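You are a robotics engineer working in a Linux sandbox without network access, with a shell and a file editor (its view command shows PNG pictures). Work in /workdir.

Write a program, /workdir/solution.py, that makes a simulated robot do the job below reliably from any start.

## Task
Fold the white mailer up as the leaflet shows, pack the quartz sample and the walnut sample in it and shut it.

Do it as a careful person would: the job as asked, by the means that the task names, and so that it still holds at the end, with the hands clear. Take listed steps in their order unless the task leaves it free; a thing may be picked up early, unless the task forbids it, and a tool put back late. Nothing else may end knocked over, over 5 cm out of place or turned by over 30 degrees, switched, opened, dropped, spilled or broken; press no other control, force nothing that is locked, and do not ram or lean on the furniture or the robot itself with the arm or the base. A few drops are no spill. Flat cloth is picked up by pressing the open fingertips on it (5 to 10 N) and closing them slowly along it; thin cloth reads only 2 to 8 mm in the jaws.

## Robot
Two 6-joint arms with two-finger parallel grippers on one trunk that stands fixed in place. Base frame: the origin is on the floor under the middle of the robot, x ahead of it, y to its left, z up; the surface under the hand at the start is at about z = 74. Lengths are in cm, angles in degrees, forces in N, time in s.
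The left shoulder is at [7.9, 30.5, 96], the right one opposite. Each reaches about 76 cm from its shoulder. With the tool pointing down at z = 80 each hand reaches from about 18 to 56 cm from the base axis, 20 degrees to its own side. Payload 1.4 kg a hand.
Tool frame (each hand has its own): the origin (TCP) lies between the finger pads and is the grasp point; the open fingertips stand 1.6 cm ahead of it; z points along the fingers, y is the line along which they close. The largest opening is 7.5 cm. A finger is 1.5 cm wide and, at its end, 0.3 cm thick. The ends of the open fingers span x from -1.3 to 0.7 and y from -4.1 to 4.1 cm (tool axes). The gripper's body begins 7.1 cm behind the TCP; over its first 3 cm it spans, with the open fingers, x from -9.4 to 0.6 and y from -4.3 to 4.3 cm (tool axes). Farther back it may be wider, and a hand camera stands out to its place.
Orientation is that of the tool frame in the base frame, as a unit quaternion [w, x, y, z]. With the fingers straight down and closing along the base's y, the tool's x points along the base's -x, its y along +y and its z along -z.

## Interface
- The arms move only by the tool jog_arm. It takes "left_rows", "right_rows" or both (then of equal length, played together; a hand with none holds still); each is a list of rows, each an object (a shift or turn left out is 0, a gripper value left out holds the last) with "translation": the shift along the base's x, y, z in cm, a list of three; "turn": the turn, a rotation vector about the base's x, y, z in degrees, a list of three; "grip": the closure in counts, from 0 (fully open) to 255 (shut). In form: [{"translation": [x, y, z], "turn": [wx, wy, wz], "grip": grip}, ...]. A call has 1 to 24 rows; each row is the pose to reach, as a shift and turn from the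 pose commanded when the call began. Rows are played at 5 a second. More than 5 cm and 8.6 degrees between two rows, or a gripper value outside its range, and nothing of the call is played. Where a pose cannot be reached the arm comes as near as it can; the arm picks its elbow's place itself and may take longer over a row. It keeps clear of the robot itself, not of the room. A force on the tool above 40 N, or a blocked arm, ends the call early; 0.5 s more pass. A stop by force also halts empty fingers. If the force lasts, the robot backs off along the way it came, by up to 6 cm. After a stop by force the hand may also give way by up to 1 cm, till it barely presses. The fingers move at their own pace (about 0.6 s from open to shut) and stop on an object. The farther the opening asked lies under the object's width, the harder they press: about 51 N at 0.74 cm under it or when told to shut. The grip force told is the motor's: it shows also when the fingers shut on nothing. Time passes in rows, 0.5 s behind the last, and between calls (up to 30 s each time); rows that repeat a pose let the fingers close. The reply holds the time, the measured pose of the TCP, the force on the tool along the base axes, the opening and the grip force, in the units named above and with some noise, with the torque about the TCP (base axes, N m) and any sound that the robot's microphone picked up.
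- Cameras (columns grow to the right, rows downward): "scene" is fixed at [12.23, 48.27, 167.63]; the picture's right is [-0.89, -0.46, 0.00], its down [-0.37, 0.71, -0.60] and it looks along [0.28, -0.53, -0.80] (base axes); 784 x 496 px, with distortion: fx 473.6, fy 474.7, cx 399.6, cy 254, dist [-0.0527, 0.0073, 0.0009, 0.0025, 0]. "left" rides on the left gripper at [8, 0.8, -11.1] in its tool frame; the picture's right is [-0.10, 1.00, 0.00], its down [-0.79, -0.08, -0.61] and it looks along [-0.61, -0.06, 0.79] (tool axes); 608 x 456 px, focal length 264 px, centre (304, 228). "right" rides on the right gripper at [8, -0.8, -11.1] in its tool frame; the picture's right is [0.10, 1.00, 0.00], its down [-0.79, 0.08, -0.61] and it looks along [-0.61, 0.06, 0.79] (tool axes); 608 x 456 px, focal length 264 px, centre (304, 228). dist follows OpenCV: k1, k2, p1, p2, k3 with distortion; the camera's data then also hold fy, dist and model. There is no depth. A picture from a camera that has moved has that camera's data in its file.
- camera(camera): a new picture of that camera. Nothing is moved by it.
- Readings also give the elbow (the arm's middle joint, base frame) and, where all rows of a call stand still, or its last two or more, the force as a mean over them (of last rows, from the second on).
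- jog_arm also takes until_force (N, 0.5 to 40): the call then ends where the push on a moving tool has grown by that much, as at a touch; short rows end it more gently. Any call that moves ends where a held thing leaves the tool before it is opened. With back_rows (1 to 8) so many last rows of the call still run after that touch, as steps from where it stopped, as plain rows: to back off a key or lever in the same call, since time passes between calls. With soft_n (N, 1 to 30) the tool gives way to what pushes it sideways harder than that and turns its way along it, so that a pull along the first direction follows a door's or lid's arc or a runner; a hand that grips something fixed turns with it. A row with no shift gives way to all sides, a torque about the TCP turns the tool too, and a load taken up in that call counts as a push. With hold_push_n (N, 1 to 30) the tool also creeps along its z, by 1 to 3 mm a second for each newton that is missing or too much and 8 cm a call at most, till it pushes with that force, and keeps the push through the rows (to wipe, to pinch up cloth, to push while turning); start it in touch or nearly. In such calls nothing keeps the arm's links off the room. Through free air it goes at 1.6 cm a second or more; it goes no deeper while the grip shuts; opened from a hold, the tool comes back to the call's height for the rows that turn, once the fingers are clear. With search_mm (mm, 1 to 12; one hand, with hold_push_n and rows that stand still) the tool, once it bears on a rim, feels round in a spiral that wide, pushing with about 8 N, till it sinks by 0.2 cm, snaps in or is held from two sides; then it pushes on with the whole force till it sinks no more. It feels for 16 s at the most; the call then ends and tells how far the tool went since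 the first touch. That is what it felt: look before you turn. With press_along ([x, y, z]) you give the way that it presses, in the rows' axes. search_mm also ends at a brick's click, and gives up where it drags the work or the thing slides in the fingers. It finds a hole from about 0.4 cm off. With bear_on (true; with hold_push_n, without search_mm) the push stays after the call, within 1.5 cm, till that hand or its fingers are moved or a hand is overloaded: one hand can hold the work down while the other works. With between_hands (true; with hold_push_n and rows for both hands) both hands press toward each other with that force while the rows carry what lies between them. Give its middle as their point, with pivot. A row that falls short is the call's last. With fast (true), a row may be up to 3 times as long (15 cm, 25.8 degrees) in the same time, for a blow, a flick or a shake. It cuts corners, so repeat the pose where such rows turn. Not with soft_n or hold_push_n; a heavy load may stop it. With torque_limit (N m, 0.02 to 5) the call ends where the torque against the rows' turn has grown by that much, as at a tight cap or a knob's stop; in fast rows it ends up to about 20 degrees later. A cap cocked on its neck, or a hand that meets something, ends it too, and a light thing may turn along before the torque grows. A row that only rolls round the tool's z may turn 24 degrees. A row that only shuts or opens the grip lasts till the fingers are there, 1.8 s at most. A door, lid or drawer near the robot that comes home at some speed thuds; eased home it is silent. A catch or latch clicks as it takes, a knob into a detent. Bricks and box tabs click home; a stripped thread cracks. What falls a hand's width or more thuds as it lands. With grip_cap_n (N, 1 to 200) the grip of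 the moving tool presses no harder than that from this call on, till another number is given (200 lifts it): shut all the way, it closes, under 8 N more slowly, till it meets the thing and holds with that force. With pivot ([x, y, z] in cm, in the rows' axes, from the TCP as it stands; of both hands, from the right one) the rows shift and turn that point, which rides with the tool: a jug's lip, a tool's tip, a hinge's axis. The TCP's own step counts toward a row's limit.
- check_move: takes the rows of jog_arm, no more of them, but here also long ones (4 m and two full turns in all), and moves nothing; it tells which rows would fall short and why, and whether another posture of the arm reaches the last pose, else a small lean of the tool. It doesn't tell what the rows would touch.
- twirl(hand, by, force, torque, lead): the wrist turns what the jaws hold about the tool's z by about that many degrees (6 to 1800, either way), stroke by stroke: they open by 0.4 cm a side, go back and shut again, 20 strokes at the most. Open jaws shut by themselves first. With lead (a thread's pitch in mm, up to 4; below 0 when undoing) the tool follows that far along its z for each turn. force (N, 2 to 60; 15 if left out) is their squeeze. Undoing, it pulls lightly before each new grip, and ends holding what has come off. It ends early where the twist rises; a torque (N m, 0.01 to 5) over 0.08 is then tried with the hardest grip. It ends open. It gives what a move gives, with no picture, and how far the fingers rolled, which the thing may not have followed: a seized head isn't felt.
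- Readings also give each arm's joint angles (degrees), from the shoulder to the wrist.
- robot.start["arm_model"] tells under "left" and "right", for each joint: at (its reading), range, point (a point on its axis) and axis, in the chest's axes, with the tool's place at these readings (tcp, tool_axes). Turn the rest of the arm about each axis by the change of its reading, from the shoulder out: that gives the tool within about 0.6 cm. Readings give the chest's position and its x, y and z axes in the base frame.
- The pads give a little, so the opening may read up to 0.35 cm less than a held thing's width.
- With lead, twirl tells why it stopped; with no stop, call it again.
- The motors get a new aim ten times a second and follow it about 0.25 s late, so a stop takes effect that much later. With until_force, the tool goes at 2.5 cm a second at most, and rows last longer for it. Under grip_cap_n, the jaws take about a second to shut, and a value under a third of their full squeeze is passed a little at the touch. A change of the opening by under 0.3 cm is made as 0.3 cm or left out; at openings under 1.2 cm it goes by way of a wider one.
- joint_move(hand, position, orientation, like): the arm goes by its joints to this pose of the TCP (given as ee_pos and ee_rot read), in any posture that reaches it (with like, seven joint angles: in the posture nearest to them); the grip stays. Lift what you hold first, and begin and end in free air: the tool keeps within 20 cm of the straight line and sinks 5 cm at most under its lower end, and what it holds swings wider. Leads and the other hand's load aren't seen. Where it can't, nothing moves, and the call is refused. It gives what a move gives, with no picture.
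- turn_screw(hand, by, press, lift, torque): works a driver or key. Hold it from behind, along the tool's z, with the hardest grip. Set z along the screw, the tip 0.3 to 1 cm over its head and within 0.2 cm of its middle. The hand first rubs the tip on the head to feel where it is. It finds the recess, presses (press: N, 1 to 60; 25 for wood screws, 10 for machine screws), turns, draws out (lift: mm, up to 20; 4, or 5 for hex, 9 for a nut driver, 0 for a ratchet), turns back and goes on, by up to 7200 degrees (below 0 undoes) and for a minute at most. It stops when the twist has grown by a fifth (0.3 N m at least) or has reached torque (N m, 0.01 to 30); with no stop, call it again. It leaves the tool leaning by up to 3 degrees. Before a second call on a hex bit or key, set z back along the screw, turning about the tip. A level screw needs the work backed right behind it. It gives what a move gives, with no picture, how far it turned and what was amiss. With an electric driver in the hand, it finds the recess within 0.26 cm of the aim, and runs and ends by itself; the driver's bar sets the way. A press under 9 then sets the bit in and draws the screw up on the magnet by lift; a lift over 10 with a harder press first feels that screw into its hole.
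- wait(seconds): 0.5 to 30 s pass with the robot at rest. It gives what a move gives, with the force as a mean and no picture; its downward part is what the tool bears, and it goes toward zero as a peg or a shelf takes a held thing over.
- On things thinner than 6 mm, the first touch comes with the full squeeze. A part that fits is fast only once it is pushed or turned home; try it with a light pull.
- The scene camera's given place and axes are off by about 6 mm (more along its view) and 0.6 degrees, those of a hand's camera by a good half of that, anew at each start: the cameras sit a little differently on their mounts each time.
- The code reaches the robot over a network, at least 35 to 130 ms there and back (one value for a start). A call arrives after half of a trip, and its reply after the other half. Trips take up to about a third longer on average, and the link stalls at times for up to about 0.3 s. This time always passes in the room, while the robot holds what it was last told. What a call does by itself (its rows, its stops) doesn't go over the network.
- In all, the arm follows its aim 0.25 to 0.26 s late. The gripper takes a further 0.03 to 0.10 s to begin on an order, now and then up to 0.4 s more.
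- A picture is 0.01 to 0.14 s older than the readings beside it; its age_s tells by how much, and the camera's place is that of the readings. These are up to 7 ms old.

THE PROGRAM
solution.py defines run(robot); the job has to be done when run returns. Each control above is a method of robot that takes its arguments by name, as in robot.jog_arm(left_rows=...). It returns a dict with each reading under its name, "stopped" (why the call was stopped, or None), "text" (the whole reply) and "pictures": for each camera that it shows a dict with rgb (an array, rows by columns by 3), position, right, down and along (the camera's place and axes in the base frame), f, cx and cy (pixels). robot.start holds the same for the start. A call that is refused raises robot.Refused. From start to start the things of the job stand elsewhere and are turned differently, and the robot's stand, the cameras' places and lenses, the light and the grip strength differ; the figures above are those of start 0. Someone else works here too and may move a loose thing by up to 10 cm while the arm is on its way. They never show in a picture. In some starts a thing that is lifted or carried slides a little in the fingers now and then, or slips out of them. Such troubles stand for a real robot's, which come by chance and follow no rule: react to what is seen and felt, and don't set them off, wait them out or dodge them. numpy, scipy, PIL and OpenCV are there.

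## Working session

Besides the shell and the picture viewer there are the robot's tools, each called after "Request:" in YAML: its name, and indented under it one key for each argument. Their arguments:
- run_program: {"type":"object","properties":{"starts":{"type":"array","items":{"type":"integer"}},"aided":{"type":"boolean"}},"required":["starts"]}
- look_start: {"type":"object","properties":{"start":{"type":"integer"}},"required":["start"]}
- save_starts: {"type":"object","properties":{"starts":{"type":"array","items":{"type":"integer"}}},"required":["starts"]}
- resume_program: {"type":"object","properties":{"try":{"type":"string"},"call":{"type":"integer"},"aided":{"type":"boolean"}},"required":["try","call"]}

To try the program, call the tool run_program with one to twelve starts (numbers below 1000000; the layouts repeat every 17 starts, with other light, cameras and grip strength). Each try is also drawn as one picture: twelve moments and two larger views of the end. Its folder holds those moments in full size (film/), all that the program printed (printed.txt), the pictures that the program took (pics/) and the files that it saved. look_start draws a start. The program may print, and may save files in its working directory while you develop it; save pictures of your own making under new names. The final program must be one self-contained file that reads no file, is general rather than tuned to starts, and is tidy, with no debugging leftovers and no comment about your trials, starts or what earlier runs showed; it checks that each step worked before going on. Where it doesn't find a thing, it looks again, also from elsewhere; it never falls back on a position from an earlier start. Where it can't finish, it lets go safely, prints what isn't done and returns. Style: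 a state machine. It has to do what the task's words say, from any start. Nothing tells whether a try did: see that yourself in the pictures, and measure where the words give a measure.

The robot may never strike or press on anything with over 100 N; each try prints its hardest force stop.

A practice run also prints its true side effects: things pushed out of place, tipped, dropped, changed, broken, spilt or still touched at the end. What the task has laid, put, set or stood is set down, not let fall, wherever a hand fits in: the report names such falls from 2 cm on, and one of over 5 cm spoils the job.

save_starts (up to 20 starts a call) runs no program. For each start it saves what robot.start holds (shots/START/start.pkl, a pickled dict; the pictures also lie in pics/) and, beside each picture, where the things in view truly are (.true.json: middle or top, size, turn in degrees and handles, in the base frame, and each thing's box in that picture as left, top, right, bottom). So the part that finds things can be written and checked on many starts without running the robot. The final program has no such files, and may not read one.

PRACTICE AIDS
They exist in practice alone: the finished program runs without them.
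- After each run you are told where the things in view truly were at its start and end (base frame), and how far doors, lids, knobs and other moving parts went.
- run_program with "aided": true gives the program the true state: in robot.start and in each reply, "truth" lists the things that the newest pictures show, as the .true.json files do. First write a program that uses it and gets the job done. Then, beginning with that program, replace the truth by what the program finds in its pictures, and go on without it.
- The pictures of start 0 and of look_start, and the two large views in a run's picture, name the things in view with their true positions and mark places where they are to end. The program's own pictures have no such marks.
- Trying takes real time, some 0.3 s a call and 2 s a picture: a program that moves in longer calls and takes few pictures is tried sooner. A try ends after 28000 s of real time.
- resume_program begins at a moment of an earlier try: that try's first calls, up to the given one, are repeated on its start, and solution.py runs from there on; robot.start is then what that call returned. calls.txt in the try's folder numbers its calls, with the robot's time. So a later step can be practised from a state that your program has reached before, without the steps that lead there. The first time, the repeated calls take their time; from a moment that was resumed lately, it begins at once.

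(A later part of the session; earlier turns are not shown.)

Request:
run_program:
  starts: [18,20,22,23,24,26,28,29]
  aided: true

```text
start 18: the program ran to its end; ended at 1469 s after 682 calls; force stops 0; side effects: none; picture: runs/063_start18/film.png
truly, at the start (base frame, cm): white mailer middle [41.5, -7.7, 74.1], turned -74.0 degrees; quartz sample middle [37.2, 21.2, 74.9], turned 24.0 degrees; white mailer inside top [41.9, -7.6, 74.3], turned -74.0 degrees; walnut sample middle [33.5, -48.5, 74.9], turned -23.0 degrees; white mailer left front ear middle [29.9, 1.5, 74.1], turned to -0.0 degrees (shut 90.0, open 0.0); white mailer right front ear middle [36.4, -21.6, 74.1], turned to -0.0 degrees (shut 90.0, open 0.0); white mailer left wall top middle [37.1, 8.2, 74.1], turned to 0.0 degrees (shut 90.0, open 0.0); white mailer left outer wall middle [38.0, 4.8, 74.1], turned to -0.0 degrees (shut 90.0, open 0.0); white mailer left inner wall middle [36.2, 11.5, 74.1], turned to 0.0 degrees (shut 90.0, open 0.0); white mailer front wall middle [33.1, -10.1, 74.1], turned to 0.0 degrees (shut 90.0, open 0.0); white mailer right outer wall middle [45.0, -20.2, 74.1], turned to -0.0 degrees (shut 90.0, open 0.0); white mailer right wall top middle [45.9, -23.6, 74.1], turned to 0.0 degrees (shut 90.0, open 0.0); white mailer right inner wall middle [46.9, -26.9, 74.1], turned to 0.0 degrees (shut 90.0, open 0.0); white mailer left back ear middle [46.6, 6.2, 74.1], turned to 0.0 degrees (shut 90.0, open 0.0); white mailer right back ear middle [53.1, -16.9, 74.1], turned to 0.0 degrees (shut 90.0, open 0.0); white mailer back wall middle [50.0, -5.3, 74.1], turned to -0.0 degrees (shut 90.0, open 0.0)
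truly, at the end (base frame, cm): white mailer front wall middle [38.0, 11.8, 77.3], turned to 89.5 degrees (shut 90.0, open 0.0); white mailer right wall top middle [28.5, 6.0, 80.5], turned to 89.1 degrees (shut 90.0, open 0.0); white mailer right lid wing middle [29.5, 5.9, 77.9], turned to 95.3 degrees (shut 90.0, open 0.0); white mailer right outer wall middle [28.2, 6.0, 77.3], turned to 89.6 degrees (shut 90.0, open 0.0); white mailer lid middle [38.0, 6.1, 80.2], turned to 91.5 degrees (shut 90.0, open 0.0); mailer leaflet middle [68.9, -46.0, 87.3], turned -79.0 degrees
truly, parts that move: white mailer left front ear turns from 90 (shut) to 0 (open) degrees: -0 at the start, -27.8 to 150.2 on the way, 89.5 at the end; white mailer right front ear turns from 90 (shut) to 0 (open) degrees: -0 at the start, -27.8 to 149.1 on the way, 89.5 at the end; white mailer left wall top turns from 90 (shut) to 0 (open) degrees: 0 at the start, 0 to 93 on the way, 92.5 at the end; white mailer left outer wall turns from 90 (shut) to 0 (open) degrees: -0 at the start, -0.8 to 90.4 on the way, 89.6 at the end; white mailer left inner wall turns from 90 (shut) to 0 (open) degrees: 0 at the start, 0 to 99.9 on the way, 86.8 at the end; white mailer front wall turns from 90 (shut) to 0 (open) degrees: 0 at the start, 0 to 148.5 on the way, 89.5 at the end; white mailer right outer wall turns from 90 (shut) to 0 (open) degrees: -0 at the start, -9 to 90.4 on the way, 89.6 at the end; white mailer right wall top turns from 90 (shut) to 0 (open) degrees: 0 at the start, 0 to 99.4 on the way, 89.1 at the end
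Setback while trying to take hold of the front wall: a move was cut short.
Setback while trying to pack the samples: a sample has slipped from the jaws.
Done: the mailer is folded, packed and shut.

start 20: the program ran to its end; ended at 1457 s after 667 calls; force stops 0; side effects: none; picture: runs/063_start20/film.png
truly, at the start (base frame, cm): white mailer middle [43.6, -1.7, 74.1], turned -167.0 degrees; quartz sample middle [47.6, 28.5, 74.9], turned 165.0 degrees; white mailer inside top [43.6, -2.1, 74.3], turned -167.0 degrees; walnut sample middle [44.5, -50.4, 74.9], turned -176.0 degrees; white mailer right lid wing middle [36.8, -21.2, 74.1], turned to 0.0 degrees (shut 90.0, open 0.0); white mailer right front ear middle [29.9, 4.0, 74.1], turned to -0.0 degrees (shut 90.0, open 0.0); white mailer right back ear middle [33.8, -12.9, 74.1], turned to 0.0 degrees (shut 90.0, open 0.0); white mailer front wall middle [41.6, 6.8, 74.1], turned to 0.0 degrees (shut 90.0, open 0.0); white mailer lid middle [47.5, -18.7, 74.1], turned to -0.0 degrees (shut 90.0, open 0.0); white mailer right outer wall middle [30.9, -4.7, 74.1], turned to -0.0 degrees (shut 90.0, open 0.0); white mailer right wall top middle [27.5, -5.5, 74.1], turned to -0.0 degrees (shut 90.0, open 0.0); white mailer back wall middle [45.6, -10.3, 74.1], turned to -0.0 degrees (shut 90.0, open 0.0); white mailer tuck flap middle [49.4, -26.8, 74.1], turned to -0.0 degrees (shut 90.0, open 0.0); white mailer right inner wall middle [24.2, -6.2, 74.1], turned to -0.0 degrees (shut 90.0, open 0.0); white mailer left front ear middle [53.3, 9.5, 74.1], turned to -0.0 degrees (shut 90.0, open 0.0); white mailer left lid wing middle [58.3, -16.2, 74.1], turned to 0.0 degrees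 (shut 90.0, open 0.0)
truly, at the end (base frame, cm): white mailer front wall middle [37.1, 11.9, 77.3], turned to 89.5 degrees (shut 90.0, open 0.0); white mailer right wall top middle [27.7, 6.0, 80.4], turned to 92.7 degrees (shut 90.0, open 0.0); white mailer right lid wing middle [28.7, 5.9, 77.9], turned to 94.4 degrees (shut 90.0, open 0.0); white mailer right outer wall middle [27.3, 6.0, 77.3], turned to 89.6 degrees (shut 90.0, open 0.0); white mailer lid middle [37.2, 6.2, 80.2], turned to 91.5 degrees (shut 90.0, open 0.0)
truly, parts that move: white mailer right lid wing turns from 90 (shut) to 0 (open) degrees: 0 at the start, 0 to 160.2 on the way, 94.4 at the end; white mailer right front ear turns from 90 (shut) to 0 (open) degrees: -0 at the start, -10.6 to 150.5 on the way, 89.5 at the end; white mailer right back ear turns from 90 (shut) to 0 (open) degrees: 0 at the start, -27.9 to 148 on the way, 89.5 at the end; white mailer front wall turns from 90 (shut) to 0 (open) degrees: 0 at the start, -0.1 to 147.4 on the way, 89.5 at the end; white mailer lid turns from 90 (shut) to 0 (open) degrees: -0 at the start, -3.3 to 91.5 on the way, 91.5 at the end; white mailer right outer wall turns from 90 (shut) to 0 (open) degrees: -0 at the start, -9.2 to 90.4 on the way, 89.6 at the end; white mailer right wall top turns from 90 (shut) to 0 (open) degrees: -0 at the start, -0 to 99.5 on the way, 92.7 at the end; white mailer back wall turns from 90 (shut) to 0 (open) degrees: -0 at the start, -1.2 to 148.3 on the way, 90.9 at the end
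Setback while trying to pack the samples: a sample has slipped from the jaws.
Setback while trying to pack the samples: a move was cut short.
Done: the mailer is folded, packed and shut.

start 22: the program ran to its end; ended at 1356 s after 504 calls; force stops 0; side effects: none; picture: runs/063_start22/film.png
truly, at the start (base frame, cm): white mailer middle [39.0, -6.7, 74.1], turned -72.0 degrees; quartz sample middle [59.3, 19.0, 74.9], turned -28.0 degrees; white mailer inside top [39.4, -6.6, 74.3], turned -72.0 degrees; walnut sample middle [54.1, -29.7, 74.9], turned -100.0 degrees; white mailer left outer wall middle [35.0, 5.7, 74.1], turned to -0.0 degrees (shut 90.0, open 0.0); white mailer left wall top middle [34.0, 9.0, 74.1], turned to 0.0 degrees (shut 90.0, open 0.0); white mailer left inner wall middle [32.9, 12.3, 74.1], turned to 0.0 degrees (shut 90.0, open 0.0); white mailer left front ear middle [27.1, 2.1, 74.1], turned to -0.0 degrees (shut 90.0, open 0.0); white mailer left back ear middle [43.6, 7.4, 74.1], turned to 0.0 degrees (shut 90.0, open 0.0); white mailer front wall middle [30.6, -9.4, 74.1], turned to 0.0 degrees (shut 90.0, open 0.0); white mailer back wall middle [47.4, -4.0, 74.1], turned to -0.0 degrees (shut 90.0, open 0.0); white mailer left lid wing middle [52.3, 9.1, 74.1], turned to 0.0 degrees (shut 90.0, open 0.0); white mailer lid middle [55.6, -1.4, 74.1], turned to -0.0 degrees (shut 90.0, open 0.0); white mailer right front ear middle [34.4, -20.8, 74.1], turned to -0.0 degrees (shut 90.0, open 0.0); white mailer right outer wall middle [43.0, -19.1, 74.1], turned to -0.0 degrees (shut 90.0, open 0.0); white mailer right back ear middle [50.9, -15.5, 74.1], turned to 0.0 degrees (shut 90.0, open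 0.0)
truly, at the end (base frame, cm): white mailer middle [56.2, 48.2, 74.1], turned -2.0 degrees; quartz sample middle [55.8, 49.8, 75.2], turned 1.0 degrees; walnut sample middle [32.4, -49.7, 74.9], turned 0.0 degrees; white mailer front wall middle [56.1, 42.5, 77.3], turned to 89.0 degrees (shut 90.0, open 0.0); white mailer left wall top middle [46.7, 48.5, 80.4], turned to 94.0 degrees (shut 90.0, open 0.0); white mailer left outer wall middle [46.4, 48.5, 77.3], turned to 89.6 degrees (shut 90.0, open 0.0); mailer leaflet middle [73.1, -37.4, 87.3], turned -85.0 degrees; white mailer right wall top middle [65.7, 47.9, 80.5], turned to 84.3 degrees (shut 90.0, open 0.0); white mailer right inner wall middle [65.4, 48.0, 77.4], turned to 95.0 degrees (shut 90.0, open 0.0); white mailer right outer wall middle [66.1, 47.9, 77.3], turned to 89.6 degrees (shut 90.0, open 0.0); white mailer left lid wing middle [45.4, 54.5, 86.0], turned to -1.4 degrees (shut 90.0, open 0.0); white mailer lid middle [56.4, 54.1, 85.9], turned to -0.9 degrees (shut 90.0, open 0.0); white mailer back wall middle [56.4, 53.9, 77.3], turned to 89.3 degrees (shut 90.0, open 0.0)
truly, parts that move: white mailer left outer wall turns from 90 (shut) to 0 (open) degrees: -0 at the start, -1 to 90.4 on the way, 89.6 at the end; white mailer left wall top turns from 90 (shut) to 0 (open) degrees: 0 at the start, 0 to 94.9 on the way, 94 at the end; white mailer left inner wall turns from 90 (shut) to 0 (open) degrees: 0 at the start, 0 to 106.1 on the way, 85.3 at the end; white mailer left front ear turns from 90 (shut) to 0 (open) degrees: -0 at the start, -25.1 to 155.7 on the way, 89.5 at the end; white mailer left back ear turns from 90 (shut) to 0 (open) degrees: 0 at the start, -38.1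 to 141.3 on the way, 89.5 at the end; white mailer front wall turns from 90 (shut) to 0 (open) degrees: 0 at the start, 0 to 147.2 on the way, 89 at the end; white mailer back wall turns from 90 (shut) to 0 (open) degrees: -0 at the start, -1.4 to 150.8 on the way, 89.3 at the end; white mailer left lid wing turns from 90 (shut) to 0 (open) degrees: 0 at the start, -1.5 to 0.1 on the way, -1.4 at the end
Setback while trying to move the samples aside: the jaws have missed a sample.
Setback while trying to pack the samples: a sample's way is blocked.
Setback while trying to pack the samples: the mailer does not look as it should.
Setback while trying to pack the samples: the mailer does not look as it should.
Setback while trying to pack the samples: the mailer does not look as it should.

start 23: the program ran to its end; ended at 1462 s after 679 calls; force stops 1, the hardest at 40 N; side effects: none; picture: runs/063_start23/film.png
truly, at the start (base frame, cm): white mailer middle [40.3, -5.1, 74.1], turned -121.0 degrees; quartz sample middle [36.6, 18.6, 74.9], turned -48.0 degrees; white mailer inside top [40.6, -5.3, 74.3], turned -121.0 degrees; walnut sample middle [50.0, -51.8, 74.9], turned 62.0 degrees; white mailer front wall middle [32.8, -0.5, 74.1], turned to 0.0 degrees (shut 90.0, open 0.0); white mailer left front ear middle [39.1, 9.6, 74.1], turned to -0.0 degrees (shut 90.0, open 0.0); white mailer right inner wall middle [29.9, -22.1, 74.1], turned to 0.0 degrees (shut 90.0, open 0.0); white mailer right wall top middle [31.7, -19.2, 74.1], turned to 0.0 degrees (shut 90.0, open 0.0); white mailer right outer wall middle [33.5, -16.2, 74.1], turned to -0.0 degrees (shut 90.0, open 0.0); white mailer right front ear middle [26.6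, -10.8, 74.1], turned to -0.0 degrees (shut 90.0, open 0.0); white mailer right back ear middle [41.4, -19.9, 74.1], turned to 0.0 degrees (shut 90.0, open 0.0); white mailer left outer wall middle [47.0, 6.0, 74.1], turned to -0.0 degrees (shut 90.0, open 0.0); white mailer left wall top middle [48.8, 9.0, 74.1], turned to 0.0 degrees (shut 90.0, open 0.0); white mailer right lid wing middle [49.5, -23.6, 74.1], turned to 0.0 degrees (shut 90.0, open 0.0); white mailer left inner wall middle [50.6, 11.9, 74.1], turned to 0.0 degrees (shut 90.0, open 0.0); white mailer back wall middle [47.8, -9.7, 74.1], turned to -0.0 degrees (shut 90.0, open 0.0)
truly, at the end (base frame, cm): white mailer front wall middle [37.9, 11.9, 77.3], turned to 89.5 degrees (shut 90.0, open 0.0); white mailer tuck flap middle [37.9, 11.6, 77.2], turned to 88.1 degrees (shut 90.0, open 0.0); white mailer right wall top middle [28.3, 6.2, 80.4], turned to 92.5 degrees (shut 90.0, open 0.0); white mailer right outer wall middle [28.0, 6.2, 77.3], turned to 89.6 degrees (shut 90.0, open 0.0); white mailer right inner wall middle [28.7, 6.2, 77.3], turned to 86.9 degrees (shut 90.0, open 0.0); white mailer lid middle [37.9, 6.1, 80.2], turned to 91.5 degrees (shut 90.0, open 0.0)
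truly, parts that move: white mailer front wall turns from 90 (shut) to 0 (open) degrees: 0 at the start, 0 to 147.8 on the way, 89.5 at the end; white mailer left front ear turns from 90 (shut) to 0 (open) degrees: -0 at the start, -26.9 to 148.3 on the way, 89.5 at the end; white mailer right inner wall turns from 90 (shut) to 0 (open) degrees: 0 at the start, 0 to 100.1 on the way, 86.9 at the end; white mailer right wall top turns from 90 (shut) to 0 (open) degrees: 0 at the start, 0 to 99.5 on the way, 92.5 at the end; white mailer right outer wall turns from 90 (shut) to 0 (open) degrees: -0 at the start, -8.3 to 90.4 on the way, 89.6 at the end; white mailer right front ear turns from 90 (shut) to 0 (open) degrees: -0 at the start, -26.9 to 147.9 on the way, 89.5 at the end; white mailer right back ear turns from 90 (shut) to 0 (open) degrees: 0 at the start, -26.3 to 150.6 on the way, 89.5 at the end; white mailer left outer wall turns from 90 (shut) to 0 (open) degrees: -0 at the start, -0.8 to 90.4 on the way, 89.6 at the end
Setback while trying to pack the samples: a sample has slipped from the jaws.
Setback while trying to pack the samples: a move was cut short.
Setback while trying to pack the samples: a move was cut short.
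Done: the mailer is folded, packed and shut.

start 24: the program ran to its end; ended at 1000 s after 485 calls; force stops 4, the hardest at 42 N; side effects: sample mailer front is still touched; sample mailer left side is still touched; sample mailer left roll is still touched; picture: runs/063_start24/film.png
truly, at the start (base frame, cm): white mailer middle [42.5, -5.8, 74.1], turned 162.0 degrees; quartz sample middle [38.4, 25.5, 74.9], turned 172.0 degrees; white mailer inside top [42.4, -6.2, 74.3], turned 162.0 degrees; walnut sample middle [49.9, -42.0, 74.9], turned -8.0 degrees; white mailer lid middle [37.0, -22.4, 74.1], turned to -0.0 degrees (shut 90.0, open 0.0); white mailer right inner wall middle [23.6, 0.5, 74.1], turned to -0.0 degrees (shut 90.0, open 0.0); white mailer right wall top middle [26.9, -0.6, 74.1], turned to -0.0 degrees (shut 90.0, open 0.0); white mailer back wall middle [39.7, -14.2, 74.1], turned to -0.0 degrees (shut 90.0, open 0.0); white mailer right front ear middle [33.9, 6.2, 74.1], turned to -0.0 degrees (shut 90.0, open 0.0); white mailer right outer wall middle [30.2, -1.7, 74.1], turned to -0.0 degrees (shut 90.0, open 0.0); white mailer right lid wing middle [26.5, -18.9, 74.1], turned to 0.0 degrees (shut 90.0, open 0.0); white mailer right back ear middle [28.4, -10.3, 74.1], turned to 0.0 degrees (shut 90.0, open 0.0); white mailer tuck flap middle [34.4, -30.2, 74.1], turned to -0.0 degrees (shut 90.0, open 0.0); white mailer left lid wing middle [47.4, -25.9, 74.1], turned to 0.0 degrees (shut 90.0, open 0.0); white mailer left back ear middle [51.1, -17.9, 74.1], turned to 0.0 degrees (shut 90.0, open 0.0); white mailer front wall middle [45.3, 2.5, 74.1], turned to 0.0 degrees (shut 90.0, open 0.0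)
truly, at the end (base frame, cm): white mailer middle [38.1, 4.0, 74.2], turned -91.0 degrees; quartz sample middle [49.8, 49.8, 74.9], turned -180.0 degrees; walnut sample middle [32.6, -50.1, 74.9], turned -1.0 degrees; white mailer left wall top middle [38.3, 13.5, 80.4], turned to 92.8 degrees (shut 90.0, open 0.0); white mailer front wall middle [32.3, 4.1, 77.3], turned to 88.3 degrees (shut 90.0, open 0.0); white mailer left outer wall middle [38.3, 13.8, 77.3], turned to 89.5 degrees (shut 90.0, open 0.0); white mailer left inner wall middle [38.2, 13.1, 77.3], turned to 86.5 degrees (shut 90.0, open 0.0); white mailer left front ear middle [35.0, 13.5, 77.2], turned to 89.5 degrees (shut 90.0, open 0.0); white mailer left back ear middle [41.5, 13.4, 77.2], turned to 89.5 degrees (shut 90.0, open 0.0); white mailer right front ear middle [34.7, -5.6, 77.2], turned to 85.7 degrees (shut 90.0, open 0.0); white mailer left lid wing middle [44.2, 14.9, 86.0], turned to 0.1 degrees (shut 90.0, open 0.0); white mailer right back ear middle [41.1, -5.6, 77.2], turned to 88.6 degrees (shut 90.0, open 0.0); white mailer back wall middle [43.8, 3.9, 77.3], turned to 88.6 degrees (shut 90.0, open 0.0); white mailer right outer wall middle [37.8, -9.0, 74.2], turned to 0.8 degrees (shut 90.0, open 0.0); white mailer lid middle [44.0, 3.9, 85.9], turned to -0.2 degrees (shut 90.0, open 0.0); white mailer right lid wing middle [43.8, -7.2, 86.0], turned to 1.2 degrees (shut 90.0, open 0.0)
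truly, parts that move: white mailer lid turns from 90 (shut) to 0 (open) degrees: -0 at the start, -0.2 to 0.4 on the way, -0.2 at the end; white mailer right inner wall turns from 90 (shut) to 0 (open) degrees: -0 at the start, -0 to 0.2 on the way, 0.2 at the end; white mailer right wall top turns from 90 (shut) to 0 (open) degrees: -0 at the start, -0 to 0.7 on the way, 0.6 at the end; white mailer back wall turns from 90 (shut) to 0 (open) degrees: -0 at the start, -1 to 149 on the way, 88.6 at the end; white mailer right front ear turns from 90 (shut) to 0 (open) degrees: -0 at the start, -12.8 to 146 on the way, 85.7 at the end; white mailer right outer wall turns from 90 (shut) to 0 (open) degrees: -0 at the start, -8.7 to 9.3 on the way, 0.8 at the end; white mailer right lid wing turns from 90 (shut) to 0 (open) degrees: 0 at the start, 0 to 1.4 on the way, 1.2 at the end; white mailer right back ear turns from 90 (shut) to 0 (open) degrees: 0 at the start, -30.4 to 151 on the way, 88.6 at the end
Setback while trying to move the samples aside: a sample's way is blocked.
Setback while trying to roll and lock the side walls: a move was cut short.
Setback while trying to roll and lock the side walls: a move was cut short.
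Setback while trying to roll and lock the side walls: a move was cut short.
Setback while trying to roll and lock the side walls: a move was cut short.

start 26: the program ran to its end; ended at 1443 s after 681 calls; force stops 0; side effects: none; picture: runs/063_start26/film.png
truly, at the start (base frame, cm): white mailer middle [46.0, 2.8, 74.1], turned -70.0 degrees; quartz sample middle [51.6, 32.4, 74.9], turned -130.0 degrees; white mailer inside top [46.4, 2.9, 74.3], turned -70.0 degrees; walnut sample middle [49.1, -35.9, 74.9], turned 84.0 degrees; white mailer front wall middle [37.7, -0.2, 74.1], turned to 0.0 degrees (shut 90.0, open 0.0); white mailer right front ear middle [41.8, -11.4, 74.1], turned to -0.0 degrees (shut 90.0, open 0.0); white mailer left front ear middle [33.8, 11.2, 74.1], turned to -0.0 degrees (shut 90.0, open 0.0); white mailer right outer wall middle [50.3, -9.5, 74.1], turned to -0.0 degrees (shut 90.0, open 0.0); white mailer right wall top middle [51.5, -12.8, 74.1], turned to 0.0 degrees (shut 90.0, open 0.0); white mailer left inner wall middle [39.3, 21.5, 74.1], turned to 0.0 degrees (shut 90.0, open 0.0); white mailer right inner wall middle [52.6, -16.0, 74.1], turned to 0.0 degrees (shut 90.0, open 0.0); white mailer left outer wall middle [41.6, 15.0, 74.1], turned to -0.0 degrees (shut 90.0, open 0.0); white mailer left wall top middle [40.5, 18.3, 74.1], turned to 0.0 degrees (shut 90.0, open 0.0); white mailer right back ear middle [58.2, -5.6, 74.1], turned to 0.0 degrees (shut 90.0, open 0.0); white mailer back wall middle [54.3, 5.7, 74.1], turned to -0.0 degrees (shut 90.0, open 0.0)
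truly, at the end (base frame, cm): white mailer front wall middle [37.9, 12.6, 77.3], turned to 89.4 degrees (shut 90.0, open 0.0); white mailer lid middle [37.9, 6.9, 80.2], turned to 91.5 degrees (shut 90.0, open 0.0); white mailer left wall top middle [47.4, 7.0, 80.4], turned to 92.6 degrees (shut 90.0, open 0.0)
truly, parts that move: white mailer front wall turns from 90 (shut) to 0 (open) degrees: 0 at the start, 0 to 147.4 on the way, 89.4 at the end; white mailer right front ear turns from 90 (shut) to 0 (open) degrees: -0 at the start, -10.2 to 146.2 on the way, 89.5 at the end; white mailer left front ear turns from 90 (shut) to 0 (open) degrees: -0 at the start, -25.6 to 147.1 on the way, 89.5 at the end; white mailer right outer wall turns from 90 (shut) to 0 (open) degrees: -0 at the start, -8.6 to 90.4 on the way, 89.6 at the end; white mailer right wall top turns from 90 (shut) to 0 (open) degrees: 0 at the start, 0 to 99.4 on the way, 92.7 at the end; white mailer left inner wall turns from 90 (shut) to 0 (open) degrees: 0 at the start, 0 to 107.4 on the way, 86.7 at the end; white mailer right inner wall turns from 90 (shut) to 0 (open) degrees: 0 at the start, 0 to 106.1 on the way, 86.6 at the end; white mailer left outer wall turns from 90 (shut) to 0 (open) degrees: -0 at the start, -1 to 90.4 on the way, 89.6 at the end
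Setback while trying to move the samples aside: the jaws have missed a sample.
Setback while trying to pack the samples: a sample has slipped from the jaws.
Setback while trying to fold the lid's wings in: the box will not slide into place.
Done: the mailer is folded, packed and shut.

start 28: the program ran to its end; ended at 1500 s after 687 calls; force stops 0; side effects: none; picture: runs/063_start28/film.png
truly, at the start (base frame, cm): white mailer middle [38.2, -2.2, 74.1], turned -173.0 degrees; quartz sample middle [35.7, 31.2, 74.9], turned -27.0 degrees; white mailer inside top [38.2, -2.6, 74.3], turned -173.0 degrees; walnut sample middle [42.3, -41.6, 74.9], turned 35.0 degrees; white mailer front wall middle [37.1, 6.5, 74.1], turned to 0.0 degrees (shut 90.0, open 0.0); white mailer right front ear middle [25.2, 4.9, 74.1], turned to -0.0 degrees (shut 90.0, open 0.0); white mailer right back ear middle [27.3, -12.3, 74.1], turned to 0.0 degrees (shut 90.0, open 0.0); white mailer right lid wing middle [29.3, -20.9, 74.1], turned to 0.0 degrees (shut 90.0, open 0.0); white mailer right outer wall middle [25.3, -3.8, 74.1], turned to -0.0 degrees (shut 90.0, open 0.0); white mailer back wall middle [39.2, -11.0, 74.1], turned to -0.0 degrees (shut 90.0, open 0.0); white mailer lid middle [40.3, -19.6, 74.1], turned to -0.0 degrees (shut 90.0, open 0.0); white mailer right wall top middle [21.8, -4.2, 74.1], turned to -0.0 degrees (shut 90.0, open 0.0); white mailer left front ear middle [49.0, 7.8, 74.1], turned to -0.0 degrees (shut 90.0, open 0.0); white mailer right inner wall middle [18.4, -4.6, 74.1], turned to -0.0 degrees (shut 90.0, open 0.0); white mailer tuck flap middle [41.2, -27.8, 74.1], turned to -0.0 degrees (shut 90.0,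 open 0.0); white mailer left outer wall middle [51.1, -0.7, 74.1], turned to -0.0 degrees (shut 90.0, open 0.0)
truly, at the end (base frame, cm): white mailer front wall middle [37.7, 12.6, 77.3], turned to 89.4 degrees (shut 90.0, open 0.0); white mailer right wall top middle [28.2, 6.8, 80.4], turned to 92.1 degrees (shut 90.0, open 0.0); white mailer right outer wall middle [27.9, 6.8, 77.3], turned to 89.6 degrees (shut 90.0, open 0.0); white mailer lid middle [37.8, 6.8, 80.2], turned to 91.4 degrees (shut 90.0, open 0.0)
truly, parts that move: white mailer front wall turns from 90 (shut) to 0 (open) degrees: 0 at the start, -0.2 to 146.7 on the way, 89.4 at the end; white mailer right front ear turns from 90 (shut) to 0 (open) degrees: -0 at the start, -23.6 to 145.7 on the way, 89.5 at the end; white mailer right back ear turns from 90 (shut) to 0 (open) degrees: 0 at the start, -37.4 to 148.2 on the way, 89.5 at the end; white mailer right lid wing turns from 90 (shut) to 0 (open) degrees: 0 at the start, -0.8 to 156.6 on the way, 92.2 at the end; white mailer right outer wall turns from 90 (shut) to 0 (open) degrees: -0 at the start, -8.1 to 90.4 on the way, 89.6 at the end; white mailer back wall turns from 90 (shut) to 0 (open) degrees: -0 at the start, -0.9 to 150.8 on the way, 91 at the end; white mailer lid turns from 90 (shut) to 0 (open) degrees: -0 at the start, -3.6 to 91.5 on the way, 91.4 at the end; white mailer right wall top turns from 90 (shut) to 0 (open) degrees: -0 at the start, -0 to 99.4 on the way, 92.1 at the end
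Setback while trying to move the samples aside: a sample's way is blocked.
Setback while trying to pack the samples: a sample has slipped from the jaws.
Done: the mailer is folded, packed and shut.

start 29: the program ran to its end; ended at 1555 s after 728 calls; force stops 2, the hardest at 44 N; side effects: sample mailer back is still touched; sample mailer lid is still touched; picture: runs/063_start29/film.png
truly, at the start (base frame, cm): white mailer middle [38.3, -0.4, 74.1], turned -58.0 degrees; quartz sample middle [57.8, 34.8, 74.9], turned -142.0 degrees; white mailer inside top [38.6, -0.2, 74.3], turned -58.0 degrees; walnut sample middle [37.7, -33.0, 74.9], turned -42.0 degrees; white mailer left wall top middle [29.6, 13.6, 74.1], turned to 0.0 degrees (shut 90.0, open 0.0); white mailer left inner wall middle [27.8, 16.5, 74.1], turned to 0.0 degrees (shut 90.0, open 0.0); white mailer left outer wall middle [31.4, 10.6, 74.1], turned to -0.0 degrees (shut 90.0, open 0.0); white mailer left back ear middle [39.3, 14.4, 74.1], turned to 0.0 degrees (shut 90.0, open 0.0); white mailer front wall middle [30.9, -5.0, 74.1], turned to 0.0 degrees (shut 90.0, open 0.0); white mailer left front ear middle [24.6, 5.2, 74.1], turned to -0.0 degrees (shut 90.0, open 0.0); white mailer right front ear middle [37.3, -15.2, 74.1], turned to -0.0 degrees (shut 90.0, open 0.0); white mailer left lid wing middle [47.3, 18.2, 74.1], turned to 0.0 degrees (shut 90.0, open 0.0); white mailer back wall middle [45.8, 4.2, 74.1], turned to -0.0 degrees (shut 90.0, open 0.0); white mailer right outer wall middle [45.2, -11.4, 74.1], turned to -0.0 degrees (shut 90.0, open 0.0); white mailer right wall top middle [47.0, -14.4, 74.1], turned to 0.0 degrees (shut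 90.0, open 0.0); white mailer lid middle [53.1, 8.8, 74.1], turned to -0.0 degrees (shut 90.0, open 0.0)
truly, at the end (base frame, cm): white mailer middle [37.1, 6.9, 74.1], turned 179.0 degrees; white mailer back wall middle [37.0, 1.3, 77.3], turned to 89.8 degrees (shut 90.0, open 0.0); white mailer lid middle [37.1, 6.6, 81.5], turned to 79.5 degrees (shut 90.0, open 0.0); white mailer tuck flap middle [37.2, 12.1, 79.7], turned to 98.0 degrees (shut 90.0, open 0.0); white mailer front wall middle [37.2, 12.6, 77.3], turned to 89.7 degrees (shut 90.0, open 0.0); white mailer right lid wing middle [28.5, 7.3, 79.2], turned to 94.2 degrees (shut 90.0, open 0.0); white mailer right wall top middle [27.5, 7.1, 80.5], turned to 89.9 degrees (shut 90.0, open 0.0); white mailer left wall top middle [46.6, 6.7, 80.4], turned to 93.0 degrees (shut 90.0, open 0.0); white mailer right inner wall middle [27.9, 7.1, 77.4], turned to 89.4 degrees (shut 90.0, open 0.0); white mailer right outer wall middle [27.2, 7.1, 77.3], turned to 89.6 degrees (shut 90.0, open 0.0); white mailer left outer wall middle [46.9, 6.7, 77.3], turned to 89.6 degrees (shut 90.0, open 0.0)
truly, parts that move: white mailer left wall top turns from 90 (shut) to 0 (open) degrees: 0 at the start, 0 to 93.3 on the way, 93 at the end; white mailer left inner wall turns from 90 (shut) to 0 (open) degrees: 0 at the start, 0 to 109.8 on the way, 86.3 at the end; white mailer left outer wall turns from 90 (shut) to 0 (open) degrees: -0 at the start, -0.9 to 90.4 on the way, 89.6 at the end; white mailer left back ear turns from 90 (shut) to 0 (open) degrees: 0 at the start, -37.9 to 153.4 on the way, 89.5 at the end; white mailer front wall turns from 90 (shut) to 0 (open) degrees: 0 at the start, 0 to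 148 on the way, 89.7 at the end; white mailer left front ear turns from 90 (shut) to 0 (open) degrees: -0 at the start, -27.6 to 148.5 on the way, 89.5 at the end; white mailer right front ear turns from 90 (shut) to 0 (open) degrees: -0 at the start, -27.6 to 149.1 on the way, 89.5 at the end; white mailer left lid wing turns from 90 (shut) to 0 (open) degrees: 0 at the start, 0 to 158.6 on the way, 94.1 at the end
Setback while trying to pack the samples: a sample has slipped from the jaws.
Setback while trying to pack the samples: the box will not slide into place.
Setback while trying to shut the lid: a move was cut short.
Setback while trying to tuck the flap in: the tuck flap is not behind the front wall.
Setback while trying to shut the lid: a move was cut short.
```

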